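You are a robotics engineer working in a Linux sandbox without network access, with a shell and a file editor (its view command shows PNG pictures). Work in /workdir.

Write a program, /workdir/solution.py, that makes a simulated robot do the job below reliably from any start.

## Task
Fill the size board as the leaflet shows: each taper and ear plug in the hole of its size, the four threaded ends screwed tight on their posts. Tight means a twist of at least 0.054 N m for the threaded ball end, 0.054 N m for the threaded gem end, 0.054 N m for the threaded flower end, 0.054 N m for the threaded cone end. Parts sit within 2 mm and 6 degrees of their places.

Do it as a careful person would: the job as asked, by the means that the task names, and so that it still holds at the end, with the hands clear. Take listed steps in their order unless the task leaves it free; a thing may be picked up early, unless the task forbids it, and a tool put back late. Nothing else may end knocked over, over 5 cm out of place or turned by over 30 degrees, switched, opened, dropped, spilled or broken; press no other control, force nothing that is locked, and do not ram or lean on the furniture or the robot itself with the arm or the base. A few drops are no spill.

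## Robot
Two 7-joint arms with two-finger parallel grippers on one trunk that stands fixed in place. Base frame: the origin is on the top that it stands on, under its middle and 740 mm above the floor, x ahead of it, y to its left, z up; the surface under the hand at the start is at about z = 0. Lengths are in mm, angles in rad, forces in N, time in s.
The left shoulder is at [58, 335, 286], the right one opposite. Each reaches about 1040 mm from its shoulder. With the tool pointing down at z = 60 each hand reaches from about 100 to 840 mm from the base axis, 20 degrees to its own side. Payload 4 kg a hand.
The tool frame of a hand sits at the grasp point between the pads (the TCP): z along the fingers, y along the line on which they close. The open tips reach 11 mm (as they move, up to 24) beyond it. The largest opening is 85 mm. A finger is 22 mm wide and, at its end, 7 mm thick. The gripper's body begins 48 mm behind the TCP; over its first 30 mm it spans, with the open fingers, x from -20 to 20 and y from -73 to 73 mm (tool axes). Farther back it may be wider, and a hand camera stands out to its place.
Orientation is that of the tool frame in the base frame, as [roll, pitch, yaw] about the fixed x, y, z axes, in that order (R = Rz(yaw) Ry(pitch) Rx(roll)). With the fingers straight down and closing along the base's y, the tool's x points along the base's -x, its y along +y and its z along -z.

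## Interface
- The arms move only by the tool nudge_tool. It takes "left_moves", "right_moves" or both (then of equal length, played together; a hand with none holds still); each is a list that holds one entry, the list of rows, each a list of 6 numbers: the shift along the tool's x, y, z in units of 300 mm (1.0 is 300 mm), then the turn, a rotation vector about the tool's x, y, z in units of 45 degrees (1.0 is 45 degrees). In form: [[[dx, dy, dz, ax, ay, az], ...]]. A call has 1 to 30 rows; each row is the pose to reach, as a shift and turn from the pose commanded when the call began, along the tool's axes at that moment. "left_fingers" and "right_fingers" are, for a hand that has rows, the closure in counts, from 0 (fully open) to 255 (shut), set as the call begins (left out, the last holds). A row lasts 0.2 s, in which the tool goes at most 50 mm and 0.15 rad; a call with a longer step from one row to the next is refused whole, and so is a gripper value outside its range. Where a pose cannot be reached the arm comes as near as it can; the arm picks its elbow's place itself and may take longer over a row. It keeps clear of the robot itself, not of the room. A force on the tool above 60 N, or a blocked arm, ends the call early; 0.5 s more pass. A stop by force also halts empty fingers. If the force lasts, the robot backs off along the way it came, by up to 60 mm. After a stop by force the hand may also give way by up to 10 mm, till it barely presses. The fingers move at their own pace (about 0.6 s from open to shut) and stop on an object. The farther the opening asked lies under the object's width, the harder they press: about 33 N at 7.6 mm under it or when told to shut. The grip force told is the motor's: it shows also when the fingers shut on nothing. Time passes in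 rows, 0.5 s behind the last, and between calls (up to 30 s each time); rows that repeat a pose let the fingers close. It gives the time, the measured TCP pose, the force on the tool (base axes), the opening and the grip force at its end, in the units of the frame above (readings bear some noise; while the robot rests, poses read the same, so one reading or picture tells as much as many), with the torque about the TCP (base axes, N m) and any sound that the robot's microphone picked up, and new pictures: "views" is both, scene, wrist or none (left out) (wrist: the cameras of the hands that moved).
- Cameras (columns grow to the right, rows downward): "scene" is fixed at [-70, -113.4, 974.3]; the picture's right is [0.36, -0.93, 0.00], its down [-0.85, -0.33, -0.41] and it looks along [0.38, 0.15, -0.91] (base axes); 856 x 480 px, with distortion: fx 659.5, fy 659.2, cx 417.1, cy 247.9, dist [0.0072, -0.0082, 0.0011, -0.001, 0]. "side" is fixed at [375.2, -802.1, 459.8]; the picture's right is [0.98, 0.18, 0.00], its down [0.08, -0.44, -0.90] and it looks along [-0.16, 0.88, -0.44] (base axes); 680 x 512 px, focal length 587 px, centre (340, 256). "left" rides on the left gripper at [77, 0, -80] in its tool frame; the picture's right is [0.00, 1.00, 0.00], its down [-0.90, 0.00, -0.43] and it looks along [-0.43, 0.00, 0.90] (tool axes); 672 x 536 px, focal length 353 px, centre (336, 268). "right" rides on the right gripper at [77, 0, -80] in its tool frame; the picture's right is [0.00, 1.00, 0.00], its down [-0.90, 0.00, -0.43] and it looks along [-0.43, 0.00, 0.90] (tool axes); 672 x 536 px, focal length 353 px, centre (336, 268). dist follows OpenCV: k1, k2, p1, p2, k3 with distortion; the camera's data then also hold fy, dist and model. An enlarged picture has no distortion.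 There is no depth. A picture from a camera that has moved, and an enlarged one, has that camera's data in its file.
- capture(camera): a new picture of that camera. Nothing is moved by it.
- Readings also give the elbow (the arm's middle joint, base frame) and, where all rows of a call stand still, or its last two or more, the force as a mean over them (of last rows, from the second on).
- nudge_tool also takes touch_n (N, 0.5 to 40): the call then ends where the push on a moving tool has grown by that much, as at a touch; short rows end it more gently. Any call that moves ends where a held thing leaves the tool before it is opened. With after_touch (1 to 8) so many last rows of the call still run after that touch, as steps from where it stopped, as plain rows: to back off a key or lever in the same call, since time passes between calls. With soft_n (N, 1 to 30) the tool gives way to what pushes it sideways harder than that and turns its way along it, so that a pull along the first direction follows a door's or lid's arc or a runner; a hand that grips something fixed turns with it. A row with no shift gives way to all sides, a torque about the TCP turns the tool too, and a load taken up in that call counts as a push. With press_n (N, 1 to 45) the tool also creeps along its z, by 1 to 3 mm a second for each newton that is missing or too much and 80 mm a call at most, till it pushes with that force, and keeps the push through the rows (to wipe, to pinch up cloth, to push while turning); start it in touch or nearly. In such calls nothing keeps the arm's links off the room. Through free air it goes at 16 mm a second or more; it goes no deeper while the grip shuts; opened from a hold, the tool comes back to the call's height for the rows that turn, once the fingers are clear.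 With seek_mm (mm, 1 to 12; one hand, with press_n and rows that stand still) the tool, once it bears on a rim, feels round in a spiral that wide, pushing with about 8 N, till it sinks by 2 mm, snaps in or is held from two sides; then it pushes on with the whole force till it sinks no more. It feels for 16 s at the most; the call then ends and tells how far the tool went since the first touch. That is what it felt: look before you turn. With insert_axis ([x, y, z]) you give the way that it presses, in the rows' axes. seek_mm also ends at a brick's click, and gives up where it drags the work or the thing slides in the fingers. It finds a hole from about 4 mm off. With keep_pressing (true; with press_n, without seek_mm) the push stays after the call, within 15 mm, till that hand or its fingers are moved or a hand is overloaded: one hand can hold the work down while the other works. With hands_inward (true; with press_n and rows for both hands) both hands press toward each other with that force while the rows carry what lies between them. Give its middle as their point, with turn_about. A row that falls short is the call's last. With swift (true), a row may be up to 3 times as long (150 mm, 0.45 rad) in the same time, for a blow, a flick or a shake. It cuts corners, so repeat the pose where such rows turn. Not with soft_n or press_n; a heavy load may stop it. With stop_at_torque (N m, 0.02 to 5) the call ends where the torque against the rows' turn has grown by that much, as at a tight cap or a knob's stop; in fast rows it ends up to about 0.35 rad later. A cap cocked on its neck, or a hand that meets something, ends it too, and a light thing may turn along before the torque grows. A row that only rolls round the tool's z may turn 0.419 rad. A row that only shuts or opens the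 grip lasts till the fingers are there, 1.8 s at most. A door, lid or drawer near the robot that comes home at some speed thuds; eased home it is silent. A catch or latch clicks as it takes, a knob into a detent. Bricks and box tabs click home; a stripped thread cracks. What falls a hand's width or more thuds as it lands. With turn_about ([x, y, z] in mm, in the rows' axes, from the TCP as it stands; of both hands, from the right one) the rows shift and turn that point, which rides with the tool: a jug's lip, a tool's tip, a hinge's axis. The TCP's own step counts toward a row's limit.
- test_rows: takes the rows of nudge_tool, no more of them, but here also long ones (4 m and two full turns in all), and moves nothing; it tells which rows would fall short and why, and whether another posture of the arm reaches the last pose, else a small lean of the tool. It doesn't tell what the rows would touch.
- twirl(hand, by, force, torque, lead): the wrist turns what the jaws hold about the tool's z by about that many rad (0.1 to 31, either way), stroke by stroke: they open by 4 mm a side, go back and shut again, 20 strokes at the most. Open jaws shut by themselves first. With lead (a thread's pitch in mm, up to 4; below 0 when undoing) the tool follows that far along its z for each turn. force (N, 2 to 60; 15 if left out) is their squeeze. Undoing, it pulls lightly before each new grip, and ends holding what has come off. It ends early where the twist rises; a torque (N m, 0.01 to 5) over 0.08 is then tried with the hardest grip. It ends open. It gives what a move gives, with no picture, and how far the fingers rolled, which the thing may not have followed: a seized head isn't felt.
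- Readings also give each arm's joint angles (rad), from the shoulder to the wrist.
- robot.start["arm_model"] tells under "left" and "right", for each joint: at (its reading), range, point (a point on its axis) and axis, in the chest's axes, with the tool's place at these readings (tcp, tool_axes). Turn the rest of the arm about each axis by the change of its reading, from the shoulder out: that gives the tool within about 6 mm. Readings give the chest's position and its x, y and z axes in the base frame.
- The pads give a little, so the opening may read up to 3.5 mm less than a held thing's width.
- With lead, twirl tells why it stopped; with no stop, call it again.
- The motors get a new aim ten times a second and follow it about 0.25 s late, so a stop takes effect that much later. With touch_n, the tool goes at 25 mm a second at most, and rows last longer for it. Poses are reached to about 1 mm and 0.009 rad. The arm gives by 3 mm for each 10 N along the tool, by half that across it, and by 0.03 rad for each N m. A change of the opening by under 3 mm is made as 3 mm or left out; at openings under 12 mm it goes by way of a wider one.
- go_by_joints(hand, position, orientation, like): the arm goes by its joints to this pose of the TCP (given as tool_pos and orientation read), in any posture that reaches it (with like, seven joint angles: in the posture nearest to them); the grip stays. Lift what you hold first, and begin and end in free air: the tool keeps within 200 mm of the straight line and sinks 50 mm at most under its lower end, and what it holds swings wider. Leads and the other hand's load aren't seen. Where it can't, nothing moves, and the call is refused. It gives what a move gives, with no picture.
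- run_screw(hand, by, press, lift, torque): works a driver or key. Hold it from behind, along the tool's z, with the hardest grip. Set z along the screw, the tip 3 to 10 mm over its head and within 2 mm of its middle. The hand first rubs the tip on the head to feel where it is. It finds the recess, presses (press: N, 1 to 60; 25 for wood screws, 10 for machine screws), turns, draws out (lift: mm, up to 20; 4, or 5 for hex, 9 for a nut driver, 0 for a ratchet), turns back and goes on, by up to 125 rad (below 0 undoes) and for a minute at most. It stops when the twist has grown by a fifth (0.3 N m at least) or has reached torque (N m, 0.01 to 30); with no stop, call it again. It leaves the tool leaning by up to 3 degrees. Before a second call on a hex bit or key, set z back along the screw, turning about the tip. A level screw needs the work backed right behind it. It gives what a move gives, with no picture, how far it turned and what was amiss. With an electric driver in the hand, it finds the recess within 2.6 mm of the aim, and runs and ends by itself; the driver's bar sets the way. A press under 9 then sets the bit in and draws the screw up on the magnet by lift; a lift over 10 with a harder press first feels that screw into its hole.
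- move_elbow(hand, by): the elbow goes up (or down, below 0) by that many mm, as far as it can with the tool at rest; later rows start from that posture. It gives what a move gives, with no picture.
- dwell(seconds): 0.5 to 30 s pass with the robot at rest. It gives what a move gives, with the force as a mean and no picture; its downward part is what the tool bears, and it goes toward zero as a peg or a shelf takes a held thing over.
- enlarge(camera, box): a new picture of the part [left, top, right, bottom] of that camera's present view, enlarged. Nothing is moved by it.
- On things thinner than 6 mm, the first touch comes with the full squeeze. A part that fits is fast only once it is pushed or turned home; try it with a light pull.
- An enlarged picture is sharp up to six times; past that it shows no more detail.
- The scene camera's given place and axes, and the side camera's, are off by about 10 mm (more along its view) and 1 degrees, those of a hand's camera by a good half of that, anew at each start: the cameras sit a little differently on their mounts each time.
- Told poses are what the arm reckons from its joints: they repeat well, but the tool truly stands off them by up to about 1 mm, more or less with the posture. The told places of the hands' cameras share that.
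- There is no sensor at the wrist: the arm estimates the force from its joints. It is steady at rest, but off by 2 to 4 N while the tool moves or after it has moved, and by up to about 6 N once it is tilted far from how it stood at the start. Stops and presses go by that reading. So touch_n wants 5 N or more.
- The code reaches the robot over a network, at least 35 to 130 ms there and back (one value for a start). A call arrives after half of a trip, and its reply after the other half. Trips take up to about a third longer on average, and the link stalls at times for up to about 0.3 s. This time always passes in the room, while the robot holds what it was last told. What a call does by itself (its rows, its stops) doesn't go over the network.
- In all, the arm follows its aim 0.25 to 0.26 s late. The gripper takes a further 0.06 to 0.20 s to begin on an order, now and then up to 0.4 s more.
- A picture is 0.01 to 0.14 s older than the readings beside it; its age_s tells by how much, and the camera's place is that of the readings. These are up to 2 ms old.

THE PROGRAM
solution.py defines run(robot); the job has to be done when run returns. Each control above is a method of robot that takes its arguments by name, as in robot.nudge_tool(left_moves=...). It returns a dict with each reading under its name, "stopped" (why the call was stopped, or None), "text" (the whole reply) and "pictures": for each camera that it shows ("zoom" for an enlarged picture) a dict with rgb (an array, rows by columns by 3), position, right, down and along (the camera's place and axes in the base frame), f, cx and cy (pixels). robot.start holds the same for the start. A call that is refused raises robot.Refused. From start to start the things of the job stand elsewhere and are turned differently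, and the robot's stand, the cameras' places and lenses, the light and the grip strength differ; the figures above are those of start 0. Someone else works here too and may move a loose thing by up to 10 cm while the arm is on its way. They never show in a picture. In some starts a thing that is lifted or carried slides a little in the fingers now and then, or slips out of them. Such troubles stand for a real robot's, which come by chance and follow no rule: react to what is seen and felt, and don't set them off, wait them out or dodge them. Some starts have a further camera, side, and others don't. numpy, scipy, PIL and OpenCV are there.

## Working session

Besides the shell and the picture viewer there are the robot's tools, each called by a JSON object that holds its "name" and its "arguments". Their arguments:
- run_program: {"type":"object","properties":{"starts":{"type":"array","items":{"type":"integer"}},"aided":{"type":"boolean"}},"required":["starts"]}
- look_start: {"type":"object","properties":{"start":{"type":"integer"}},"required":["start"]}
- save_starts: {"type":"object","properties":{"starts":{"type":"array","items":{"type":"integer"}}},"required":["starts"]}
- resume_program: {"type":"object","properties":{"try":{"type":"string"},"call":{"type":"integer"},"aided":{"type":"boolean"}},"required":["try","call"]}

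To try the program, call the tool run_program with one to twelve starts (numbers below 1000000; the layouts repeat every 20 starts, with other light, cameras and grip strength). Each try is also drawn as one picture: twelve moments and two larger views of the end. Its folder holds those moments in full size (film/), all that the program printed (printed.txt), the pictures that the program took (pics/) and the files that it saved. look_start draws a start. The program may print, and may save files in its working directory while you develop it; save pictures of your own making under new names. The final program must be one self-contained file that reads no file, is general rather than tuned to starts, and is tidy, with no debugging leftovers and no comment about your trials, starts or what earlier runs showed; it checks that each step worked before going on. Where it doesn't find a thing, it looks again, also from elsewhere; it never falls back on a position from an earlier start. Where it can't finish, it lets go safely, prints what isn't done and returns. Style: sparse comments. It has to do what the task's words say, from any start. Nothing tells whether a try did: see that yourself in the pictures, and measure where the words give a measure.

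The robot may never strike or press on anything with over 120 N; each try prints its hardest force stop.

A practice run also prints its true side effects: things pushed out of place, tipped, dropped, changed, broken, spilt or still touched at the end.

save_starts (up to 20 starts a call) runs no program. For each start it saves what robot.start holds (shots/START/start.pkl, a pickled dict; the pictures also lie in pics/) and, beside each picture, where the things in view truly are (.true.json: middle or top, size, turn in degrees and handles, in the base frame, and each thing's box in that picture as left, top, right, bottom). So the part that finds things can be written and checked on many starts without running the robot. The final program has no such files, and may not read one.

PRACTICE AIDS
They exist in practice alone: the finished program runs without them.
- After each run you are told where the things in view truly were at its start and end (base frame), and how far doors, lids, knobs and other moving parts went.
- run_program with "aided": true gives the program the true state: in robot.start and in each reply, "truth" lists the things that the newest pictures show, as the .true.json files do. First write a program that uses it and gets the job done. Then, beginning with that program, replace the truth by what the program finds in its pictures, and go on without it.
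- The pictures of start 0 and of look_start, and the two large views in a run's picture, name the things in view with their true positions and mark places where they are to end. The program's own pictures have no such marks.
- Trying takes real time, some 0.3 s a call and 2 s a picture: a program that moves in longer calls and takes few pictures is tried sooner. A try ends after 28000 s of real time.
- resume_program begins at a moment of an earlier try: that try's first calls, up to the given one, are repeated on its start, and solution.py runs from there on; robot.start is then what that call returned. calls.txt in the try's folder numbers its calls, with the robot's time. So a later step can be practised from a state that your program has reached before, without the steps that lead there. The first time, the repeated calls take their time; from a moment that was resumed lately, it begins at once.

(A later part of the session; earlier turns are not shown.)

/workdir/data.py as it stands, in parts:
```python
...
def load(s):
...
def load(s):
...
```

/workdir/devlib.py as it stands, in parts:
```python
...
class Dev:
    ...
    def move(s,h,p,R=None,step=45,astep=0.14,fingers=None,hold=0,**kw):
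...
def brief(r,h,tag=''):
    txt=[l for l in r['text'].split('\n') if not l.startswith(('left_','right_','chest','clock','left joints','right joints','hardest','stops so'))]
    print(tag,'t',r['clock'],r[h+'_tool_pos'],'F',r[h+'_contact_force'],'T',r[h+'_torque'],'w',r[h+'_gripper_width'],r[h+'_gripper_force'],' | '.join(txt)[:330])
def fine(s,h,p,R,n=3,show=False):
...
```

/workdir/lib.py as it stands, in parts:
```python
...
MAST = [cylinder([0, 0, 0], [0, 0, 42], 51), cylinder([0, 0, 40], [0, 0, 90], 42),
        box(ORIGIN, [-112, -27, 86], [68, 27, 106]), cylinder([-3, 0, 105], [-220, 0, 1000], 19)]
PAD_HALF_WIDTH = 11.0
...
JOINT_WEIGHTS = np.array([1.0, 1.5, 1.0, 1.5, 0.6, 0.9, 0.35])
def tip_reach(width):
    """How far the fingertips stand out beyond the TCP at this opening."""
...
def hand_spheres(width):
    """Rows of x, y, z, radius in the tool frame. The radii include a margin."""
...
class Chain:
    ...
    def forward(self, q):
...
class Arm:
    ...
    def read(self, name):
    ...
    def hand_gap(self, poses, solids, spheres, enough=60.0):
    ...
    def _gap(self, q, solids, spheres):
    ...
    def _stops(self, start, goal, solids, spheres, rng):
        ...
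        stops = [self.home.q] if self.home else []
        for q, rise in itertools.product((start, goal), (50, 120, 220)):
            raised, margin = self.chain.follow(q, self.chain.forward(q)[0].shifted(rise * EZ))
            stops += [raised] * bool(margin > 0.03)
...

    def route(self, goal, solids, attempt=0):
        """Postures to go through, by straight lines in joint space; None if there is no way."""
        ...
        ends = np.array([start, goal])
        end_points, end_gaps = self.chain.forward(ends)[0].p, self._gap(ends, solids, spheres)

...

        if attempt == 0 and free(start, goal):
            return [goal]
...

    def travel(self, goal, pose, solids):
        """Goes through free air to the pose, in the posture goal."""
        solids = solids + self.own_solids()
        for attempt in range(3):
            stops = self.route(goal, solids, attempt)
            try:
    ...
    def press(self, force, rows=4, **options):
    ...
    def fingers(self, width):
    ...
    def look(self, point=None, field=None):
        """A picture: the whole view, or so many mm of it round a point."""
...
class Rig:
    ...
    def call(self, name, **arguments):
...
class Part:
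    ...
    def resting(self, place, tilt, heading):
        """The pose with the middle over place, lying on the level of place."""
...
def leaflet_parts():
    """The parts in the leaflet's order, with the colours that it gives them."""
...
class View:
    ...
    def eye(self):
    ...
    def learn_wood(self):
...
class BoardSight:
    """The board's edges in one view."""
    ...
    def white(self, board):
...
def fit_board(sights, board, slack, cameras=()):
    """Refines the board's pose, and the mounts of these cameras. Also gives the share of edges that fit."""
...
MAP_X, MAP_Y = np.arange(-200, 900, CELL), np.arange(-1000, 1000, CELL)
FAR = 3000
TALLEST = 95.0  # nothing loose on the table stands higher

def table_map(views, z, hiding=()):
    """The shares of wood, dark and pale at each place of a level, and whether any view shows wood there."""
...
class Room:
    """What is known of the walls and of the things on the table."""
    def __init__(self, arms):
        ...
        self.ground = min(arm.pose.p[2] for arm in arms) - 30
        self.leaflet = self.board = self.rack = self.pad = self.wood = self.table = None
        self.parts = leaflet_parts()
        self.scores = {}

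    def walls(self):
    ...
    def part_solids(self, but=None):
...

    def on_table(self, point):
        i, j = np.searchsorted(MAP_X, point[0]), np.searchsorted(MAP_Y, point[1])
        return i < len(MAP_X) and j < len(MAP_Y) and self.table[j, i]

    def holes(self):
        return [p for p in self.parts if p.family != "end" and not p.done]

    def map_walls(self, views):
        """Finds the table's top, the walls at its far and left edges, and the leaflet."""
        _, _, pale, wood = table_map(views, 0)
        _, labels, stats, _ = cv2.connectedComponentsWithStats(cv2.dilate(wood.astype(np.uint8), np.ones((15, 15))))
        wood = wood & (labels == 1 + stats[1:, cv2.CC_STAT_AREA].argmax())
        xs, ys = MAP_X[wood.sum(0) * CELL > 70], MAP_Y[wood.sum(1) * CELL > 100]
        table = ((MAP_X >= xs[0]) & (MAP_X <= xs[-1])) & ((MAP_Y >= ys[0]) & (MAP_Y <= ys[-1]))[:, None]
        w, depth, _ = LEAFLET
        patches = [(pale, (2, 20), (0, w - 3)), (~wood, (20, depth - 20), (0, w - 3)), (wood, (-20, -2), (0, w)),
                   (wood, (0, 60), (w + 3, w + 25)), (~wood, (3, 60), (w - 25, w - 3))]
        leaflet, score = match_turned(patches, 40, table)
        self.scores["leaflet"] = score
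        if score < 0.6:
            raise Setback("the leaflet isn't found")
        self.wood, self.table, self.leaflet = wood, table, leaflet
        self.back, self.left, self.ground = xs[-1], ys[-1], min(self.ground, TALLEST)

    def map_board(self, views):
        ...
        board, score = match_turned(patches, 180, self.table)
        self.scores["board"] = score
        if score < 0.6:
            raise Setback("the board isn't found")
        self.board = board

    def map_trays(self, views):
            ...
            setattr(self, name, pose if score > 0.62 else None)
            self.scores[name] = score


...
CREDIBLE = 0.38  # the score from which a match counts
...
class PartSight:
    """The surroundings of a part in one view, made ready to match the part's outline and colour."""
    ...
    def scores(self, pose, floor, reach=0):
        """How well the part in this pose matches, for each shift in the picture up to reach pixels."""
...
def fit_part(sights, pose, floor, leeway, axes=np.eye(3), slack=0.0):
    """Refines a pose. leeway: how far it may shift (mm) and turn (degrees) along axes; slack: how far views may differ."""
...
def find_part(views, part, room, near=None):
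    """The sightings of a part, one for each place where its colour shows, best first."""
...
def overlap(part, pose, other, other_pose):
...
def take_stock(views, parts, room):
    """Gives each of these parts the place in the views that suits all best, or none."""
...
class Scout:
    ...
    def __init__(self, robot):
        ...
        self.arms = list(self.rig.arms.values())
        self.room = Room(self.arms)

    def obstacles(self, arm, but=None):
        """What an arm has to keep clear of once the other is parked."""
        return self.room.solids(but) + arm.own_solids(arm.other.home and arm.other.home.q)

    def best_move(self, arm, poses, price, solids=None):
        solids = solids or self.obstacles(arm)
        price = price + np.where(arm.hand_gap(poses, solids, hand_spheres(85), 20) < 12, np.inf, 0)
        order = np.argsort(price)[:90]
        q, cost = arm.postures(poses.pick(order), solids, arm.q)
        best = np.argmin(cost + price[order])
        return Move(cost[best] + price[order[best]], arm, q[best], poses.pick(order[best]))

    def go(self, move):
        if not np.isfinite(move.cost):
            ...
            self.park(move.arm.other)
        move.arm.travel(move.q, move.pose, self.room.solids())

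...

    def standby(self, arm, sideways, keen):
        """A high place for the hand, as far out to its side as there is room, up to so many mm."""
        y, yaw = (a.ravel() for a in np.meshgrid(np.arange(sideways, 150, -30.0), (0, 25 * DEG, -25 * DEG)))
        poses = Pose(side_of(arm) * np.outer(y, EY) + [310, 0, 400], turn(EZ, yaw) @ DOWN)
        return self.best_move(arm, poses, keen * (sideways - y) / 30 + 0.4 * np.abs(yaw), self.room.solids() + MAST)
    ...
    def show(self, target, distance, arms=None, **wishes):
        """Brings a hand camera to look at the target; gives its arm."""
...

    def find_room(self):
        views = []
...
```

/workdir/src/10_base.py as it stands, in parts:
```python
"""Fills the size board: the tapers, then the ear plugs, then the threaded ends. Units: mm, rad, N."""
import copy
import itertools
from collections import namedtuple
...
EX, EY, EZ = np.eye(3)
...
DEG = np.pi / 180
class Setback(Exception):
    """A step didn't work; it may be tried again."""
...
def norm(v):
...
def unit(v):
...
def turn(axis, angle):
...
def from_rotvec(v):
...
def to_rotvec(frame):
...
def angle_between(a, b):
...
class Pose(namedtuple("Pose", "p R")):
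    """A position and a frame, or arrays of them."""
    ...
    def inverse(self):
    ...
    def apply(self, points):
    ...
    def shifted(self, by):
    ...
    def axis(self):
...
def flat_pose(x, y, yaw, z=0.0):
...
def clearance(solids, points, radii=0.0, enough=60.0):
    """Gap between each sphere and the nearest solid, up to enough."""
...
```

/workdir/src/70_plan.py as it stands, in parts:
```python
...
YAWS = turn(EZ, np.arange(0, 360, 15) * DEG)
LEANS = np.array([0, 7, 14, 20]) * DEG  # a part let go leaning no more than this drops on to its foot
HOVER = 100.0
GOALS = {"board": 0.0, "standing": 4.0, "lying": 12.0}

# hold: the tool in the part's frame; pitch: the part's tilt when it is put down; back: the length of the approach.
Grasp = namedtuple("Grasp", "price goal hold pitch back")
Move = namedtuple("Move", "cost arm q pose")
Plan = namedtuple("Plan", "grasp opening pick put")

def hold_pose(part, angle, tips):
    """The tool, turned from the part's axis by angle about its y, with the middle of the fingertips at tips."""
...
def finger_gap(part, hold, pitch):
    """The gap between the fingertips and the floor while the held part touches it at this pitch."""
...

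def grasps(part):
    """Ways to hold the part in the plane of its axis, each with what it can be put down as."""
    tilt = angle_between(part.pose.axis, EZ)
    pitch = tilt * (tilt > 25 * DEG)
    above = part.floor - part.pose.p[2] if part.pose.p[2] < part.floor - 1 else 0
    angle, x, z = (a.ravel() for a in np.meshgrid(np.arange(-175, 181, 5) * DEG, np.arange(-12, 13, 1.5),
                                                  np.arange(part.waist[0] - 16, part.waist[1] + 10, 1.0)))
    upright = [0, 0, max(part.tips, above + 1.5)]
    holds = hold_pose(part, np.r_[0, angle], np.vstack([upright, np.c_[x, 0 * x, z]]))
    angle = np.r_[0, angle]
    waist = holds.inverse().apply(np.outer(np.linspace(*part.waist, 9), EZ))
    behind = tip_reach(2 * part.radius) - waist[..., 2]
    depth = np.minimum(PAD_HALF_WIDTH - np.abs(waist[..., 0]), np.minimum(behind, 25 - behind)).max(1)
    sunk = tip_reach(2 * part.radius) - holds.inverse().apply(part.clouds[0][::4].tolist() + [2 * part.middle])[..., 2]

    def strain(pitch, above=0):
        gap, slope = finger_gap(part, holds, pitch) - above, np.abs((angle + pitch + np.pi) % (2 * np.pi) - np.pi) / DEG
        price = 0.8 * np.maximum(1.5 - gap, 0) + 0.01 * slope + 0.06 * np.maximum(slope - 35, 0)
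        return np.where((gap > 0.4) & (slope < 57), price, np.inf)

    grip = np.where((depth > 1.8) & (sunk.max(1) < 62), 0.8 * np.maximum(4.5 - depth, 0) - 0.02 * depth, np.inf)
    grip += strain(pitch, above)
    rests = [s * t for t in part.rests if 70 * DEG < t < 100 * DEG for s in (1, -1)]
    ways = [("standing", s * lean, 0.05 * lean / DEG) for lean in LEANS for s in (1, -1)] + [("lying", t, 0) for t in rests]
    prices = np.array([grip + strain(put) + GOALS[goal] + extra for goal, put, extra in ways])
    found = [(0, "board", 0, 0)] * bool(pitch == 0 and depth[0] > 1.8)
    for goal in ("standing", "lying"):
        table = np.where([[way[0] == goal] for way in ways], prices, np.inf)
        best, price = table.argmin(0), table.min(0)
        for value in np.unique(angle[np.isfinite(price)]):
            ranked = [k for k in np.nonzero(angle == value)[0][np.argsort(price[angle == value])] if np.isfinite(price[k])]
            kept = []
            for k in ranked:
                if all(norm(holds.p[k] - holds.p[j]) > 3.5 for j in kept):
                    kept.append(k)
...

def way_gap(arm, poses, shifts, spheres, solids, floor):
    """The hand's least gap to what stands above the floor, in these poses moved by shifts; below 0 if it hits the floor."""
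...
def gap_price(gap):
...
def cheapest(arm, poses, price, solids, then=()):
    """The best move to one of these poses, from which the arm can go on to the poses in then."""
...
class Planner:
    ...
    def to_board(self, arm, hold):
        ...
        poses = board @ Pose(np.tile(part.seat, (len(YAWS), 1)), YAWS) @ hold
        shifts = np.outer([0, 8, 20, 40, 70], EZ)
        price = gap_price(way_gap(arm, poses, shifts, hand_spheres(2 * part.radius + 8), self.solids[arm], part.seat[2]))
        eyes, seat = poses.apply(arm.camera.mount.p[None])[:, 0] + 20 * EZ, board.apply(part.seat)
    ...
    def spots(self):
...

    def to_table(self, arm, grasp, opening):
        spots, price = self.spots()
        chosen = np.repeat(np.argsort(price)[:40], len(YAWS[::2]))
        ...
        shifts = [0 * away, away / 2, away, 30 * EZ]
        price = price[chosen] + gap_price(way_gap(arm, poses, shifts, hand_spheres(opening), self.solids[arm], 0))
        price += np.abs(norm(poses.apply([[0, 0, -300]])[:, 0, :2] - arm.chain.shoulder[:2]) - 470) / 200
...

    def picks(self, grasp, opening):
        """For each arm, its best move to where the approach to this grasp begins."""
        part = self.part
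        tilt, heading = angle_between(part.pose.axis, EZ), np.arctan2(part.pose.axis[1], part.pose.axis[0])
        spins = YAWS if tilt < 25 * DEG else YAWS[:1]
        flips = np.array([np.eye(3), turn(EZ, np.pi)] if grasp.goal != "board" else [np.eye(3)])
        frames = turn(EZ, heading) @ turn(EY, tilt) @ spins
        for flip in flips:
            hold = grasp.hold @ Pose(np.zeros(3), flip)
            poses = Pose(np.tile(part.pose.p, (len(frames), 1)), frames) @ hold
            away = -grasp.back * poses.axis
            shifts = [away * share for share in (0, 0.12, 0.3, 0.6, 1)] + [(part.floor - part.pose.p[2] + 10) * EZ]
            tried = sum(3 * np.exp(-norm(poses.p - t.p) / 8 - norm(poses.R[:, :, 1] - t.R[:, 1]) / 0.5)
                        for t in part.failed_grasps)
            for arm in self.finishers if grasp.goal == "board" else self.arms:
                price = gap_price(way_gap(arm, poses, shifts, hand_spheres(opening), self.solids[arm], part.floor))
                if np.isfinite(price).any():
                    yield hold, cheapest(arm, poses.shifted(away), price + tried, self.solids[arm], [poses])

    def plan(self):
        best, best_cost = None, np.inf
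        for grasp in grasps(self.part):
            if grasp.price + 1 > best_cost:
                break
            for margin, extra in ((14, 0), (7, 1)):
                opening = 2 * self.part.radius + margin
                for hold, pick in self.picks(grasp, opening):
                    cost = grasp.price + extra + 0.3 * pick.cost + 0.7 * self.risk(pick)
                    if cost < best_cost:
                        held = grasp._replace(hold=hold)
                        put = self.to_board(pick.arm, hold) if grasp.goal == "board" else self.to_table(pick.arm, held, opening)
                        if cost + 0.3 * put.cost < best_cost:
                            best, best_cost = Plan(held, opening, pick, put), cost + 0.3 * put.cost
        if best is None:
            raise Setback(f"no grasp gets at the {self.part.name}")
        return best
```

```bash
cd /workdir; python3 - <<'E'
p='src/70_plan.py'; s=open(p).read()
s=s.replace('GOALS = {"board": 0.0, "standing": 4.0, "lying": 12.0}','GOALS = {"board": 0, "standing": 100, "lying": 200}')
s=s.replace('LEANS = np.array([0, 7, 14, 20]) * DEG  # a part let go leaning no more than this drops on to its foot\n','')
s=s.replace('Plan = namedtuple("Plan", "grasp opening pick put")','Plan = namedtuple("Plan", "cost grasp opening pick put")')
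old=s[s.index("def grasps(part):"):s.index("def way_gap(")]
s=s.replace(old,'''def grasps(part):
    """Ways to hold the part in the plane of its axis, each with what it can be put down as; cheapest first."""
    tilt = angle_between(part.pose.axis, EZ)
    pitch, sunk = (tilt, 0) if tilt > 25 * DEG else (0, max(part.floor - part.pose.p[2], 0))
    angle, x, z = (a.ravel() for a in np.meshgrid(np.arange(-55, 56, 5) * DEG - pitch, np.arange(-12, 13, 1.5),
                                                  np.arange(part.waist[0] - 16, part.waist[1] + 10)))
    angle, x, z = np.r_[0, angle], np.r_[0, x], np.r_[max(part.tips, sunk + 1.5), z]
    holds = hold_pose(part, angle, np.c_[x, 0 * x, z])
    tip, waist = tip_reach(2 * part.radius), holds.inverse().apply(np.outer(np.linspace(*part.waist, 9), EZ))
    depth = np.min([PAD_HALF_WIDTH - np.abs(waist[..., 0]), tip - waist[..., 2], 25 - tip + waist[..., 2]], 0).max(1)
    inside = tip - holds.inverse().apply(np.vstack(part.clouds)[::24])[..., 2].min(1)

    def strain(pitch, sunk=0):
        gap, slope = finger_gap(part, holds, pitch) - sunk, np.arccos(np.cos(angle + pitch)) / DEG
        price = 0.8 * np.maximum(1.5 - gap, 0) + 0.01 * slope + 0.06 * np.maximum(slope - 35, 0)
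        return np.where((gap > 0.4) & (slope < 56), price, np.inf)

    grip = np.where((depth > 1.8) & (inside < 62), 0.8 * np.maximum(4.5 - depth, 0) - 0.02 * depth, np.inf)
    grip += strain(pitch, sunk)
    found = [(0, "board", 0, 0)] * bool(pitch == 0 and depth[0] > 1.8)
    leans = np.linspace(-0.63, 0.63, 7) * np.arctan(part.profile[0, 1] / (0.48 * part.height))  # it drops on to its foot
    for goal, puts, extras in (("standing", leans, 0.05 * np.abs(leans) / DEG),
                               ("lying", part.rests[1] * np.array([1, -1]), [0, 0])):
        prices = np.array([GOALS[goal] + grip + strain(put) + extra for put, extra in zip(puts, extras)])
        price, kept = prices.min(0), {}
        for k in np.argsort(price)[:np.isfinite(price).sum()]:
            others = kept.setdefault(angle[k], [])
            if len(others) < (5 if pitch else 1) and all(norm(holds.p[k] - p) > 3.5 for p in others):
                others.append(holds.p[k])
                found.append((price[k], goal, k, puts[prices[:, k].argmin()]))
    return [Grasp(price, goal, holds.pick(k), put, inside[k] + 25) for price, goal, k, put in found]


''')
old=s[s.index("    def picks(self, grasp, opening):"):]
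s=s.replace(old,'''    def picks(self, grasp, opening):
        """The best moves to where the approach to this grasp begins, for each arm and side of the camera."""
        part = self.part
        tilt, heading = angle_between(part.pose.axis, EZ), np.arctan2(part.pose.axis[1], part.pose.axis[0])
        lying = 25 * DEG < tilt < 170 * DEG
        frames = turn(EZ, heading) @ turn(EY, tilt) @ (YAWS[:1] if lying else YAWS)
        for flip in (0, np.pi) if lying else (0,):
            held = grasp._replace(hold=grasp.hold @ flat_pose(0, 0, flip))
            poses = Pose(np.tile(part.pose.p, (len(frames), 1)), frames) @ held.hold
            away = -grasp.back * poses.axis
            shifts = [away * share for share in (0, 0.12, 0.3, 0.6, 1)] + [(part.floor - part.pose.p[2] + 10) * EZ]
            tried = sum(3 * np.exp(-norm(poses.p - t.p) / 8 - norm(poses.R[:, :, 1] - t.R[:, 1]) / 0.5)
                        for t in part.failed_grasps)
            for arm in self.finishers if grasp.goal == "board" else self.arms:
                price = gap_price(way_gap(arm, poses, shifts, hand_spheres(opening), self.solids[arm], part.floor))
                if np.isfinite(price).any():
                    pick = cheapest(arm, poses.shifted(away), price + tried, self.solids[arm], [poses])
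                    yield Plan(grasp.price + pick.cost + 8 / (opening - 2 * part.radius), held, opening, pick, None)

    def plan(self):
        plans = []
        for grasp in grasps(self.part):
            if len(plans) > 4 or plans and grasp.price > plans[0].grasp.price + 2:
                break
            options = [plan for margin in (14, 7) for plan in self.picks(grasp, 2 * self.part.radius + margin)]
            for plan in sorted((plan for plan in options if np.isfinite(plan.cost)), key=lambda plan: plan.cost):
                put = self.put(plan.pick.arm, plan.grasp)
                if np.isfinite(put.cost):
                    plans.append(plan._replace(cost=plan.cost + put.cost, put=put))
                    break
        if not plans:
            raise Setback(f"no grasp gets at the {self.part.name}")
        return min(plans, key=lambda plan: plan.cost)

    def put(self, arm, grasp):
        return self.to_board(arm, grasp.hold) if grasp.goal == "board" else self.to_table(arm, grasp)
''')
s=s.replace("def to_table(self, arm, grasp, opening):\n        spots, price = self.spots()","def to_table(self, arm, grasp):\n        spots, price = self.spots()")
s=s.replace("price = price[chosen] + gap_price(way_gap(arm, poses, shifts, hand_spheres(opening), self.solids[arm], 0))","spheres = hand_spheres(2 * self.part.radius + RELEASE[grasp.goal])\n        price = price[chosen] + gap_price(way_gap(arm, poses, shifts, spheres, self.solids[arm], 0))")
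s=s.replace("hand_spheres(2 * part.radius + 8), self.solids[arm], part.seat[2]))","spheres, self.solids[arm], part.seat[2]))")
s=s.replace("        shifts = np.outer([0, 8, 20, 40, 70], EZ)\n","        shifts, spheres = np.outer([0, 8, 20, 40, 70], EZ), hand_spheres(2 * part.radius + RELEASE[\"board\"])\n")
s=s.replace("\n\n# hold: the tool in","\nRELEASE = {\"board\": 9, \"standing\": 18, \"lying\": 18}  # how much wider than the part the fingers open\n\n# hold: the tool in")
open(p,'w').write(s)

p='src/55_room.py'; s=open(p).read()
old=s[s.index("    def on_table(self, point):"):s.index("    def holes(self):")]
s=s.replace(old,'''    def on_table(self, point):
        return self.table[map_cell(point)]

    def on_wood(self, point):
        return self.wood[map_cell(point)]

    def cruise(self):
        """The height that clears all loose parts, wherever they may be."""
        return max([self.ground, 50] + [p.height + 19 for p in self.parts if not p.done])

    def seat(self, part):
        return self.board @ Pose(part.seat, np.eye(3))

    def move_board(self, pose):
        self.board = pose
        for part in self.parts:
            if part.done:
                part.pose = self.seat(part)

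''')
s=s.replace('''def table_map(''','''def map_cell(point):
    return np.searchsorted(MAP_Y[:-1], point[1]), np.searchsorted(MAP_X[:-1], point[0])


def table_map(''',1)
s=s.replace("        self.scores = {}\n","").replace('        self.scores["leaflet"] = score\n','').replace('        self.scores["board"] = score\n','').replace('            self.scores[name] = score\n','')
s=s.replace("        self.board = board\n","        self.move_board(board)\n")
s=s.replace("self.back, self.left, self.ground = xs[-1], ys[-1], min(self.ground, TALLEST)","self.back, self.left, self.right, self.ground = xs[-1], ys[-1], ys[0], min(self.ground, TALLEST)")
s=s.replace("self.leaflet = self.board = self.rack = self.pad = self.wood = self.table = None","self.right = self.leaflet = self.board = self.rack = self.pad = self.wood = self.table = None")
open(p,'w').write(s)

p='src/20_arm.py'; s=open(p).read()
s=s.replace("def route(self, goal, solids, attempt=0):","def route(self, goal, solids, cruise, attempt):")
old=s[s.index("        end_points, end_gaps ="):s.index("        if attempt == 0 and free")]
s=s.replace(old,'''        end_poses, end_gaps = self.chain.forward(ends)[0], self._gap(ends, solids, spheres)

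        def lowest(poses):
            return (poses.apply(spheres[:, :3])[..., 2] - spheres[:, 3]).min(-1)

        def free(a, b):
            q = np.linspace(a, b, int(np.abs(b - a) @ JOINT_WEIGHTS / 0.035) + 3)
            poses = self.chain.forward(q)[0]
            away = poses.p[:, None] - end_poses.p
            climb = np.minimum((lowest(end_poses) - 4 + norm(away[..., :2])).min(1), cruise)
            needed = np.minimum((end_gaps - 2 + 0.1 * norm(away)).min(1), 12)
            return np.all(lowest(poses) >= climb) and np.all(self._gap(q, solids, spheres) >= needed)

''')
s=s.replace('''    def travel(self, goal, pose, solids):
        """Goes through free air to the pose, in the posture goal."""''','''    def travel(self, goal, pose, solids, cruise):
        """Goes to the pose, in the posture goal; on the way it keeps above cruise if it can."""''')
s=s.replace('''        for attempt in range(3):
            stops = self.route(goal, solids, attempt)''','''        for attempt in range(4):
            stops = self.route(goal, solids, cruise if attempt < 2 else 0, attempt)''')
s=s.replace("(50, 120, 220)):","(30, 70, 130, 220)):")
open(p,'w').write(s)

p='src/80_scout.py'; s=open(p).read()
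s=s.replace('Move = namedtuple("Move", "cost arm q pose")\n','')
old=s[s.index("    def best_move(self"):s.index("    def go(self, move):")]
s=s.replace(old,'''    def best_move(self, arm, poses, price, solids=None):
        solids = solids or self.obstacles(arm)
        spheres = np.vstack([hand_spheres(arm.width), arm.load])
        return cheapest(arm, poses, np.where(arm.hand_gap(poses, solids, spheres, 20) < 12, np.inf, price), solids)

''')
s=s.replace("move.arm.travel(move.q, move.pose, self.room.solids())","move.arm.travel(move.q, move.pose, self.room.solids(), self.room.cruise())")
s=s[:s.index("    def find_room(self):")]+'''    def find_room(self, attempt):
        """Finds the walls, the leaflet and the board from above."""
        for arm in self.arms:
            self.go(self.standby(arm, 250, 0.1, 310 + 40 * attempt))
        for arm in self.arms:
            self.overviews.append(arm.look())
            self.overviews[-1].learn_wood()
        self.room.map_walls(self.overviews)
        self.room.map_board(self.overviews[-2:])
        for arm in self.arms:
            arm.home = self.standby(arm, 500, 0.3, 310)

    def calibrate(self, arm):
        """Finds how the camera sits on the hand, from views of the board."""
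        views, room = [], self.room
        for distance, slant, bearing in ((400, 10, 180), (250, 30, 0), (250, 30, 90), (250, 30, 180), (250, 30, 270)):
            self.show(room.board.p, distance, [arm], slant=slant, bearing=bearing)
            views.append(arm.look())
        sights = [BoardSight(view, room.holes(), []) for view in views]
        board, share = fit_board(sights, room.board, 18, [arm.camera])
        print("calibration", round(share, 2), (arm.camera.told.inverse() @ arm.camera.mount).p.round(1), board.p.round(1)) #D
        if share < 0.6:
            arm.camera.mount = arm.camera.told
            room.map_board(views[-1:])
            raise Setback("the views of the board disagree")
        arm.camera.white = np.median(np.vstack([sight.white(board) for sight in sights]), 0)
        room.move_board(board)

    def find_board(self, arm):
        self.show(self.room.board.p, 400, [arm], slant=10)
        view = arm.look()
        self.room.map_board([view])
        self.sight_board(view, 10)

    def sight_board(self, view, slack, hiding=()):
        room = self.room
        board, share = fit_board([BoardSight(view, room.holes(), room.part_solids() + list(hiding))], room.board, slack)
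        print("  board", round(share, 2), (board.p - room.board.p).round(1)) #D
        if share < 0.45:
            raise Setback("the board isn't where it was")
        room.move_board(board)

    def survey(self):
        """Looks over the table and takes stock of the loose parts; each time from other sides, later also farther."""
        room, views, first = self.room, [], self.surveys == 0
        room.ground = TALLEST
        rows = np.arange(min(room.left - 130, 420 if first else 600), -620 if first else max(room.right, -900), -180)
        for i, y in enumerate(rows):
            for j, x in list(enumerate((140, 380) if first else (30, 240, 450)))[::(-1) ** i]:
                target = np.array([x, y, 0.0])
                target[0] += 50 * (clearance(MAST + [arm.chain.column for arm in self.arms], target) < 30)
                bearing = 90 + 180 * (i + j) + 70 * self.surveys
                with contextlib.suppress(Setback):
                    views.append(self.show(target, 330, slant=25, bearing=bearing).look(target, 380))
        self.surveys += 1
        room.map_walls(self.overviews + views)
        room.map_trays(views)
        take_stock(views, [part for part in room.parts if not part.done], room)
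        room.ground = 0

    def inspect(self, part):
        """Measures how a loose part rests, from two sides. Tells whether it is there."""
        centre, views = part.centre, []
        shun = [centre + 100 * (EZ + s * part.pose.axis) for s in (1, -1)] if abs(part.pose.axis[2]) < 0.7 else []
        for _ in range(2):
            arm = self.show(centre, 220, slant=38, shun=shun + [view.eye.p for view in views])
            views.append(arm.look(centre, part.height + 80))
        others = [p for p in self.room.parts if p is not part and p.pose is not None]
        for score, pose, floor in find_part(views, part, self.room, centre):
            if score > CREDIBLE and not any(overlap(part, pose, p, p.pose) for p in others):
                print("  seen", round(score, 2), pose.apply(part.middle).round(1), round(angle_between(pose.axis, EZ) / DEG), floor) #D
                part.pose, part.floor = pose, floor
                return True
        return False
'''
s=s.replace("def standby(self, arm, sideways, keen):","def standby(self, arm, sideways, keen, ahead):").replace("+ [310, 0, 400]","+ [ahead, 0, 400]")
s=s.replace("        self.room = Room(self.arms)\n","        self.room = Room(self.arms)\n        self.overviews, self.surveys = [], 0\n")
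s=s.replace("""    def obstacles(self, arm, but=None):""","""    def obstacles(self, arm):""").replace("return self.room.solids(but) + arm.own_solids","return self.room.solids() + arm.own_solids")
open(p,'w').write(s)
p='src/10_base.py'; s=open(p).read()
s=s.replace("import copy\n","import contextlib\nimport copy\n")
open(p,'w').write(s)
E
cat > src/90_job.py <<'E'
# ---------------------------------------------------------------- the job

TWIST = 0.075  # N m; the ends count as tight from 0.054
LEAD = 0.7


def aligned(axis, goal):
    """The least turn that brings one direction to another."""
    return from_rotvec(unit(np.cross(axis, goal)) * angle_between(axis, goal))


class Transfer:
    """One part's way in one hand, from the approach to the release."""

    def __init__(self, scout, part):
        self.scout, self.room, self.part = scout, scout.room, part
        self.planner = Planner(self.room, scout.arms, part)
        self.plan = self.planner.plan()
        self.arm, self.grasp = self.plan.pick.arm, self.plan.grasp
        self.held = None  # the part in the tool's frame
        print("  plan", self.arm.hand, self.grasp.goal, "angle", round(angle_between(-self.grasp.hold.axis, EZ) / DEG), "pitch", round(self.grasp.pitch / DEG), "open", round(self.plan.opening), "cost", round(self.plan.cost, 1), self.plan.put.pose.p.round()) #D

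    @property
    def foot(self):
        return (self.arm.pose @ self.held).p

    def holding(self):
        return abs(self.arm.width - 2 * self.part.radius + 0.8) < 2.7

    def slide(self, pose, **options):
        stopped = self.arm.slide(pose, **options)
        if stopped:
            raise Setback(stopped)

    def pick(self):
        arm, part = self.arm, self.part
        arm.fingers(self.plan.opening)
        self.scout.go(self.plan.pick)
        sight = PartSight(arm.look(part.centre, part.height + 55), part, part.centre)
        score, pose, _ = fit_part([sight], sight.match(part.pose, part.floor, 8).pose, part.floor, [5, 5, 0.02, 0.05, 0.05, 2])
        print("  near", round(score, 2), (pose.p - part.pose.p).round(1)) #D
        if score < CREDIBLE or norm(pose.p - part.pose.p) > 6:
            raise Setback(f"the {part.name} isn't where it was")
        start = pose @ part.pose.inverse() @ self.plan.pick.pose
        away = -self.grasp.back * start.axis
        part.pose, goal = pose, start.shifted(-away)
        part.failed_grasps.append(goal)
        self.slide(start.shifted(-0.2 * away))
        arm.slide(goal, touch_n=10)
        if norm(arm.pose.p - goal.p) > 2.5:
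            arm.slide(start)
            raise Setback(f"the fingers met something on their way to the {part.name}")
        arm.fingers(0)
        print("  grip", arm.width, round(2 * part.radius, 1), (arm.pose.p - goal.p).round(1)) #D
        if not self.holding():
            arm.fingers(self.plan.opening)
            arm.slide(start)
            raise Setback(f"the fingers missed the {part.name}")
        part.failed_grasps.pop()
        held = arm.pose.inverse() @ pose
        frame = aligned(held.axis, unit(held.axis * [1, 0, 1])) @ held.R
        self.held, part.pose = Pose(held.apply(part.middle) * [1, 0, 1] - frame @ part.middle, frame), None
        spheres = part.spheres()
        arm.load = np.c_[self.held.apply(spheres[:, :3]), spheres[:, 3] + 2]
        self.slide(goal.shifted((part.floor - min(pose.p[2], part.floor) + 4) * EZ))
        self.slide(arm.aim.shifted(30 * unit(away)))
        self.measure_held()

    def measure_held(self):
        """Sees how the part sits in the fingers."""
        arm, part = self.arm, self.part
        if not self.holding():
            raise Setback(f"the {part.name} slipped out")
        pose = arm.pose @ self.held
        centre = pose.apply(part.middle)
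        sight = PartSight(arm.look(centre, part.height + 45), part, centre, held=True)
        match = sight.match(pose, -FAR, 7, arm.pose.axis)
        score, fitted, _ = fit_part([sight], match.pose, -FAR, [3, 3, 0.15, 0.5, 3, 0.5], arm.pose.R)
        old = self.held #D
        self.held = arm.pose.inverse() @ fitted
        print("  held", round(score, 2), (self.held.p - old.p).round(1), (to_rotvec(self.held.R @ old.R.T) / DEG).round(1), "w", arm.width) #D

    def placed(self, foot, axis=EZ):
        """The tool's pose that brings the held part's foot there, with this axis."""
        frame = aligned(self.arm.aim.R @ self.held.axis, axis) @ self.arm.aim.R
        return Pose(foot - frame @ self.held.p, frame)

    def lower(self, goal, force=6):
        """Moves to the goal till something is felt."""
        self.arm.slide(goal, step=2.0, touch_n=force)

    def release(self, back):
        arm = self.arm
        arm.fingers(2 * self.part.radius + RELEASE[self.grasp.goal])
        self.held, arm.load = None, arm.load[:0]
        self.slide(arm.pose.shifted(-back * arm.pose.axis))

    def put_down(self, put):
        arm, part, pitch = self.arm, self.part, self.grasp.pitch
        self.scout.go(put)
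        self.measure_held()
        planned = put.pose.shifted(-30 * EZ) @ self.grasp.hold.inverse()
        self.slide(self.placed(planned.p + 6 * EZ, planned.axis), touch_n=12)
        self.lower(arm.aim.shifted(-11 * EZ))
        print("  down", (self.foot - planned.p).round(1), arm.read("contact_force")) #D
        arm.slide(arm.pose.shifted(0.7 * EZ))
        heading = np.arctan2(planned.axis[1], planned.axis[0])
        tilt = 0 if self.grasp.goal == "standing" else abs(pitch)
        part.pose, part.floor = part.resting(planned.apply(part.middle) * [1, 1, 0], tilt, heading), 0
        self.release(self.grasp.back)

    def over_seat(self, height):
        return self.placed(self.room.board.apply(np.r_[self.part.seat[:2], height]))

    def sight_seat(self, slack):
        self.scout.sight_board(self.arm.look(), slack, self.part.solids(self.arm.pose @ self.held))

    def insert(self):
        arm, part = self.arm, self.part
        self.scout.go(self.plan.put)
        self.sight_seat(15)
        self.measure_held()
        self.slide(self.over_seat(HOVER - 10))
        self.slide(self.over_seat(part.rim + 12), touch_n=12)
        self.sight_seat(3)
        self.measure_held()
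        self.slide(self.over_seat(part.rim + 4), touch_n=12)
        self.lower(self.over_seat(part.seat[2] - 2))
        aim = self.room.seat(part).p #D
        print("  touch", (self.foot - aim).round(1), arm.read("contact_force")) #D
        arm.press(8, rows=6)
        print("  press", (self.foot - aim).round(1), arm.read("contact_force")) #D
        inside = part.rim - 2.5 if part.family == "end" else part.seat[2] + 2
        if self.foot[2] > inside:
            arm.press(8, seek_mm=3)
            print("  seek", (self.foot - aim).round(1), self.scout.rig.reading["stopped"]) #D
        if self.foot[2] > inside or norm((self.foot - self.room.seat(part).p)[:2]) > 4:
            raise Setback(f"the {part.name} doesn't go in")
        if part.family == "end":
            self.screw()
        part.pose, part.done = self.room.seat(part), True
        self.release(self.grasp.back)

    def screw(self):
        arm, rolled = self.arm, 0.0
        for _ in range(4):
            reply = self.scout.rig.call("twirl", hand=arm.hand, by=25, force=18, torque=TWIST, lead=LEAD)
            arm.aim = arm.pose
            rolled += reply["fingers rolled"]
            print("  twirl", reply["fingers rolled"], reply["strokes"], (arm.pose.p - self.room.seat(self.part).p).round(1), reply["stopped"]) #D
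            if reply["stopped"]:
                return
        raise Setback(f"the {self.part.name} doesn't get tight")


class Job(Scout):
    def prepare(self):
        self.find_room(0)
        for arm in self.arms:
            self.calibrate(arm)
        self.survey()

    def fit(self, part):
        for _ in range(4):
            print(part.name, round(self.rig.reading["clock"])) #D
            if part.pose is None or not self.inspect(part):
                self.survey()
                continue
            transfer = Transfer(self, part)
            transfer.pick()
            if transfer.grasp.goal == "board":
                transfer.insert()
                return
            transfer.put_down(transfer.plan.put)


def run(robot):
    job = Job(robot)
    job.prepare()
    for part in job.room.parts:
        job.fit(part)
E
cat > build.sh <<'E'
#!/bin/bash
cd /workdir
python3 - "$1" <<'PY'
import glob,sys
t='\n\n'.join(open(f).read().strip('\n')+'\n' for f in sorted(glob.glob('src/*.py')))
open('lib.py','w').write(t)
if sys.argv[1]=='final': open('solution.py','w').write(''.join(l for l in t.splitlines(True) if not l.rstrip().endswith('#D')))
if sys.argv[1]=='debug': open('solution.py','w').write(t)
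PY
python3 -c "import ast;ast.parse(open('/workdir/lib.py').read())" && wc -l lib.py
E
cat > tmp/t_plan.py <<'E'
import sys; sys.path.insert(0,'/workdir')
from data import *
P=leaflet_parts()
for k,tilt in ((0,0),(0,90),(4,90),(5,86),(9,86),(9,180),(10,88),(11,86),(11,125),(12,74),(12,162),(13,89),(13,114)):
    p=P[k]; p.pose=p.resting(np.zeros(3),tilt*DEG,0); t=time.time(); G=grasps(p); print(p.name,tilt,len(G),round(time.time()-t,2))
    for goal in GOALS:
        for g in [g for g in G if g.goal==goal][:2]:
            a=np.degrees(np.arctan2(-g.hold.axis[0],-g.hold.axis[2])); tip=tip_reach(2*p.radius); w=g.hold.inverse().apply(np.outer(p.waist,EZ))
            print('   ',goal,round(g.price,1),'angle',round(a),'pick',round(a+tilt),'put',round(a+g.pitch/DEG),'lean',round(g.pitch/DEG),'gaps',finger_gap(p,g.hold,tilt*DEG).round(1),finger_gap(p,g.hold,g.pitch).round(1),'waist x',w[:,0].round(1),'deep',(tip-w[:,2]).round(1),'back',round(g.back))
E
./build.sh; python3 tmp/t_plan.py
```

```text
1673 lib.py
12 mm taper 0 34 0.03
    board 0 angle 0 pick 0 put 0 lean 0 gaps 21.0 21.0 waist x [0. 0.] deep [ 1.  11.5] back 69
    standing 99.8 angle 0 pick 0 put 0 lean 0 gaps 21.0 21.0 waist x [0. 0.] deep [ 1.  11.5] back 69
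    standing 99.9 angle -5 pick -5 put -5 lean 0 gaps 16.0 16.0 waist x [1.1 0.1] deep [ 5.1 15.6] back 73
    lying 203.2 angle 35 pick 35 put -55 lean -90 gaps 17.7 1.4 waist x [2.5 8.6] deep [-4.2  4.4] back 57
    lying 203.2 angle -35 pick -35 put 55 lean 90 gaps 17.7 1.4 waist x [-2.5 -8.6] deep [-4.2  4.4] back 57
12 mm taper 90 119 0.03
    standing 103.1 angle -55 pick 35 put -49 lean 6 gaps 1.1 15.2 waist x [-0.  -8.6] deep [-1.8  4.2] back 49
    standing 103.1 angle -55 pick 35 put -49 lean 6 gaps 1.1 11.2 waist x [ -3.3 -11.9] deep [0.5 6.5] back 51
    lying 200.1 angle -90 pick 0 put 0 lean 90 gaps 1.4 1.4 waist x [17.   6.5] deep [4.5 4.5] back 35
    lying 200.1 angle -90 pick 0 put 0 lean 90 gaps 1.4 1.4 waist x [ 8.  -2.5] deep [4.5 4.5] back 35
20 mm taper 90 145 0.04
    standing 101.8 angle -55 pick 35 put -47 lean 8 gaps 2.1 17.8 waist x [  3.3 -10.6] deep [-0.5  9.3] back 58
    standing 101.8 angle -45 pick 45 put -37 lean 8 gaps 2.1 21.5 waist x [ 3.5 -8.5] deep [-3.5  8.5] back 62
    lying 199.8 angle -90 pick 0 put 0 lean 90 gaps 2.4 2.4 waist x [13. -4.] deep [7.5 7.5] back 42
    lying 199.8 angle -90 pick 0 put 0 lean 90 gaps 2.4 2.4 waist x [17.  0.] deep [7.5 7.5] back 42
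12 mm ear plug 86 78 0.02
    standing 102.0 angle -51 pick 35 put -34 lean 17 gaps 1.7 4.6 waist x [-7.2 -7.6] deep [3.9 4.2] back 35
    standing 102.2 angle -46 pick 40 put -35 lean 11 gaps 1.0 5.1 waist x [-6.1 -6.5] deep [3.8 4.2] back 34
    lying 199.9 angle -86 pick 0 put 0 lean 86 gaps 2.1 2.1 waist x [-5.7 -6.3] deep [4.9 4.9] back 37
    lying 199.9 angle -86 pick 0 put 0 lean 86 gaps 2.4 2.4 waist x [-1.7 -2.3] deep [4.6 4.7] back 37
20 mm ear plug 86 164 0.03
    standing 101.5 angle -51 pick 35 put -33 lean 18 gaps 2.7 6.1 waist x [-4.5 -5. ] deep [5.6 5.9] back 39
    standing 101.5 angle -51 pick 35 put -33 lean 18 gaps 1.5 9.4 waist x [-0.4 -0.9] deep [4.2 4.6] back 38
    lying 199.8 angle -86 pick 0 put 0 lean 86 gaps 1.9 1.9 waist x [-1.4 -2. ] deep [9.1 9.2] back 45
    lying 199.8 angle -86 pick 0 put 0 lean 86 gaps 2.2 2.2 waist x [2.6 2. ] deep [8.8 8.9] back 45
20 mm ear plug 180 0 0.02
threaded ball end 88 99 0.03
    standing 101.9 angle -48 pick 40 put -35 lean 13 gaps 1.7 2.5 waist x [-6.2 -6.9] deep [3.6 4.2] back 36
    standing 102.0 angle -58 pick 30 put -38 lean 20 gaps 1.8 2.1 waist x [-5.9 -6.8] deep [3.7 4.2] back 36
    lying 199.9 angle -88 pick 0 put 0 lean 88 gaps 1.5 1.5 waist x [ 0.2 -0.8] deep [6. 6.] back 39
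    lying 199.9 angle -88 pick 0 put 0 lean 88 gaps 1.7 1.7 waist x [4.2 3.2] deep [5.9 5.9] back 38
threaded gem end 86 132 0.03
    standing 102.1 angle -51 pick 35 put -25 lean 26 gaps 1.1 2.4 waist x [-3.1 -5.5] deep [2.5 4.5] back 36
    standing 102.2 angle -56 pick 30 put -30 lean 26 gaps 1.9 1.5 waist x [-3.3 -5.9] deep [2.2 4. ] back 35
    lying 199.9 angle -86 pick 0 put 0 lean 86 gaps 1.6 1.6 waist x [-1.6 -4.7] deep [6.1 6.3] back 39
    lying 199.9 angle -86 pick 0 put 0 lean 86 gaps 1.8 1.8 waist x [ 2.4 -0.7] deep [5.8 6.1] back 39
threaded gem end 125 38 0.02
    lying 200.3 angle -90 pick 35 put -4 lean 86 gaps 1.6 2.0 waist x [-6.  -9.1] deep [4.5 4.5] back 37
    lying 200.5 angle -125 pick 0 put -39 lean 86 gaps 1.8 1.5 waist x [9.  6.5] deep [6.3 4.5] back 42
threaded flower end 74 168 0.03
    standing 101.4 angle -39 pick 35 put -21 lean 18 gaps 1.6 2.5 waist x [-2.5 -4.4] deep [3.1 5.4] back 36
    standing 101.4 angle -44 pick 30 put -26 lean 18 gaps 2.4 1.6 waist x [-2.8 -4.9] deep [2.9 5. ] back 36
    lying 199.8 angle -74 pick 0 put 0 lean 74 gaps 1.5 1.5 waist x [ 1.1 -1.8] deep [7.5 8.3] back 42
    lying 199.9 angle -74 pick 0 put 0 lean 74 gaps 1.8 1.8 waist x [-3.2 -6. ] deep [7.1 8. ] back 41
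threaded flower end 162 0 0.02
threaded cone end 89 110 0.03
    standing 103.2 angle -39 pick 50 put -19 lean 20 gaps 1.6 1.2 waist x [-1.7 -7.1] deep [-2.7  3.9] back 40
    standing 103.3 angle -34 pick 55 put -14 lean 20 gaps 1.1 2.2 waist x [-1.9 -6.7] deep [-2.5  4.5] back 41
    lying 199.9 angle -89 pick 0 put 0 lean 89 gaps 2.6 2.6 waist x [ 1.1 -7.4] deep [4.5 4.6] back 37
    lying 199.9 angle -89 pick 0 put 0 lean 89 gaps 2.5 2.5 waist x [ -2.9 -11.4] deep [4.6 4.7] back 37
threaded cone end 114 77 0.03
    lying 200.2 angle -89 pick 25 put 0 lean 89 gaps 1.5 2.5 waist x [-0.9 -9.4] deep [4.5 4.7] back 37
    lying 200.2 angle -89 pick 25 put 0 lean 89 gaps 3.2 2.5 waist x [ -4.9 -13.4] deep [4.6 4.7] back 37
```

```bash
cd /workdir; python3 - <<'E'
p='src/70_plan.py'; s=open(p).read()
s=s.replace('''    angle, x, z = (a.ravel() for a in np.meshgrid(np.arange(-55, 56, 5) * DEG - pitch, np.arange(-12, 13, 1.5),
                                                  np.arange(part.waist[0] - 16, part.waist[1] + 10)))''','''    low, high = part.waist if tilt < 140 * DEG else (1, part.pieces[0][-1, 0] - 3)
    angle, x, z = (a.ravel() for a in np.meshgrid(np.arange(-55, 56, 5) * DEG - pitch, np.arange(-12, 13, 1.5),
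                                                  np.arange(low - 16, high + 10)))''')
s=s.replace("np.linspace(*part.waist, 9)","np.linspace(low, high, 9)")
s=s.replace('''    leans = np.linspace(-0.63, 0.63, 7) * np.arctan(part.profile[0, 1] / (0.48 * part.height))  # it drops on to its foot
''','''    safe = min(0.63 * np.arctan(part.profile[0, 1] / (0.48 * part.height)), 20 * DEG)
    leans = np.linspace(-safe, safe, 7)  # let go at such a lean, it drops on to its foot
''')
open(p,'w').write(s)
p='src/90_job.py'; s=open(p).read()
s=s.replace("return abs(self.arm.width - 2 * self.part.radius + 0.8) < 2.7","return 2 * self.part.pieces[0][-1, 1] - 3.5 < self.arm.width < 2 * self.part.radius + 2.5")
open(p,'w').write(s)
E
./build.sh debug
```

```text
1675 lib.py
```

{"name": "run_program", "arguments": {"starts": [0]}}

```text
start 0: the program crashed; ended at 414 s after 153 calls; force stops 0; side effects: none; picture: runs/012_start0/film.png
truly, at the start (base frame, mm): stretching taper middle [259.0, 260.0, 37.0], turned -101.0 degrees; stone ear plug middle [155.0, -213.0, 19.0], turned -93.0 degrees; stretching taper middle [311.0, 273.0, 38.0], turned -101.0 degrees; stone ear plug middle [416.0, -243.0, 10.0], turned 41.0 degrees; stretching taper middle [251.0, 216.0, 40.0], turned -101.0 degrees; stone ear plug middle [95.0, -123.0, 10.0], turned 100.0 degrees; stretching taper middle [293.0, 185.0, 41.0], turned -101.0 degrees; stone ear plug middle [94.0, 23.0, 10.0], turned -87.0 degrees; stretching taper middle [306.0, 375.0, 39.0], turned -107.0 degrees; stone ear plug middle [360.0, -39.0, 10.0], turned -171.0 degrees; threaded ball end middle [266.0, -377.0, 7.0], turned -106.0 degrees; threaded gem end middle [133.0, -35.0, 8.0],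 turned -20.0 degrees; threaded flower end middle [229.0, -252.0, 16.0], turned 164.0 degrees; threaded cone end middle [367.0, 23.0, 6.0], turned 89.0 degrees; pompom keyring middle [599.0, -310.0, 309.0], turned -94.0 degrees; pompom keyring middle [599.0, -400.0, 309.0], turned -89.0 degrees
truly, at the end (base frame, mm): stretching taper middle [306.0, 104.0, 47.0], turned 92.0 degrees; stone ear plug middle [155.0, -213.0, 19.0], turned -93.0 degrees; stretching taper middle [306.0, 62.0, 48.0], turned -138.0 degrees; stone ear plug middle [416.0, -243.0, 10.0], turned 41.0 degrees; stretching taper middle [251.0, 216.0, 40.0], turned -101.0 degrees; stone ear plug middle [95.0, -123.0, 10.0], turned 100.0 degrees; stretching taper middle [293.0, 185.0, 41.0], turned -101.0 degrees; stone ear plug middle [94.0, 23.0, 10.0], turned -87.0 degrees; stretching taper middle [306.0, 375.0, 39.0], turned -107.0 degrees; stone ear plug middle [360.0, -39.0, 10.0], turned -171.0 degrees; threaded ball end middle [266.0, -377.0, 7.0], turned -106.0 degrees; threaded gem end middle [133.0, -35.0, 8.0], turned -20.0 degrees; threaded flower end middle [229.0, -252.0, 16.0], turned 164.0 degrees; threaded cone end middle [367.0, 23.0, 6.0], turned 89.0 degrees; size board middle [255.0, 20.0, 14.0], turned -90.0 degrees; leaflet middle [504.0, -4.0, 133.0], turned -91.0 degrees
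calibration 0.96 [-0.6 -0.9 -2. ] [255.3  19.6   0. ]
calibration 0.96 [-3.1 -1.2  3.8] [255.1  19.9   0. ]
12 mm taper 250
  seen 0.94 [259.6 260.8  36.5] 0 16
  plan right board angle 0 pitch 0 open 26 cost 4.0 [306. 104. 145.]
  near 0.92 [ 0.5  0.1 -0. ]
  grip 11.5 11.8 [ 0.2 -0.3  0.4]
  held 0.68 [-0.5  0.  -0.3] [ 0.3 -1.   0. ] w 11.5
  board 1.0 [ 1.  -0.5  0. ]
  held 0.73 [0.2 0.1 0. ] [-0.1  0.9  0. ] w 11.5
  board 1.0 [-0.5 -0.2  0. ]
  held 0.75 [-0.1  0.1  0. ] [-0.1 -0.   0. ] w 11.5
  touch [-0.3  0.3  0.2] [-1.4 -0.8  6.3]
  press [-0.2  0.5  0.2] [-1.6 -1.2  8. ]
14 mm taper 361
  seen 0.93 [311.5 273.8  38.1] 0 16
  plan left board angle 0 pitch 0 open 28 cost 2.6 [306.  61. 145.]
  near 0.94 [-0.1 -0.5 -0. ]
  grip 13.6 13.8 [-0.3  0.2 -0.3]
  held 0.81 [-0.4 -0.1 -0.2] [-0.  -0.1  0. ] w 13.6
  board 1.0 [-0.1  0.8  0. ]
  held 0.81 [-0.2 -0.   0. ] [ 0.  -0.1  0. ] w 13.6
  board 0.99 [-0.1 -0.2  0. ]
  held 0.81 [-0.1 -0.1  0. ] [ 0. -0.  0.] w 13.6
  touch [ 0.4 -0.2  0. ] [-1.3 -0.7  6.7]
  press [ 0.5 -0.3 -0.1] [-1.3 -0.6  6.8]
Traceback (most recent call last):
  File "solution.py", line 1675, in run
    job.fit(part)
    ~~~~~~~^^^^^^
  File "solution.py", line 1666, in fit
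    transfer.insert()
    ~~~~~~~~~~~~~~~^^
  File "solution.py", line 1636, in insert
    self.release(self.grasp.back)
    ~~~~~~~~~~~~^^^^^^^^^^^^^^^^^
  File "solution.py", line 1590, in release
    self.slide(arm.pose.shifted(-back * arm.pose.axis))
    ~~~~~~~~~~^^^^^^^^^^^^^^^^^^^^^^^^^^^^^^^^^^^^^^^^^
  File "solution.py", line 1527, in slide
    raise Setback(stopped)
<run_path>.Setback: fell short
```

```bash
cd /workdir; tail -22 runs/012_start0/calls.txt | cut -c1-260; ls runs/012_start0
```

```text
132 386.9 s nudge_tool
133 388.5 s nudge_tool
134 389.7 s nudge_tool
135 391.1 s nudge_tool
136 392.1 s dwell
137 392.2 s enlarge
138 394.0 s go_by_joints
139 396.1 s go_by_joints
140 397.4 s go_by_joints
141 398.4 s dwell
142 398.5 s capture
143 398.6 s enlarge
144 399.7 s nudge_tool
145 402.5 s nudge_tool
146 403.6 s dwell
147 403.6 s capture
148 403.9 s enlarge
149 405.1 s nudge_tool
150 408.1 s nudge_tool
151 409.9 s nudge_tool
152 411.7 s nudge_tool
153 413.9 s nudge_tool
calls.txt
film
film.png
pics
printed.txt
solution.py
```

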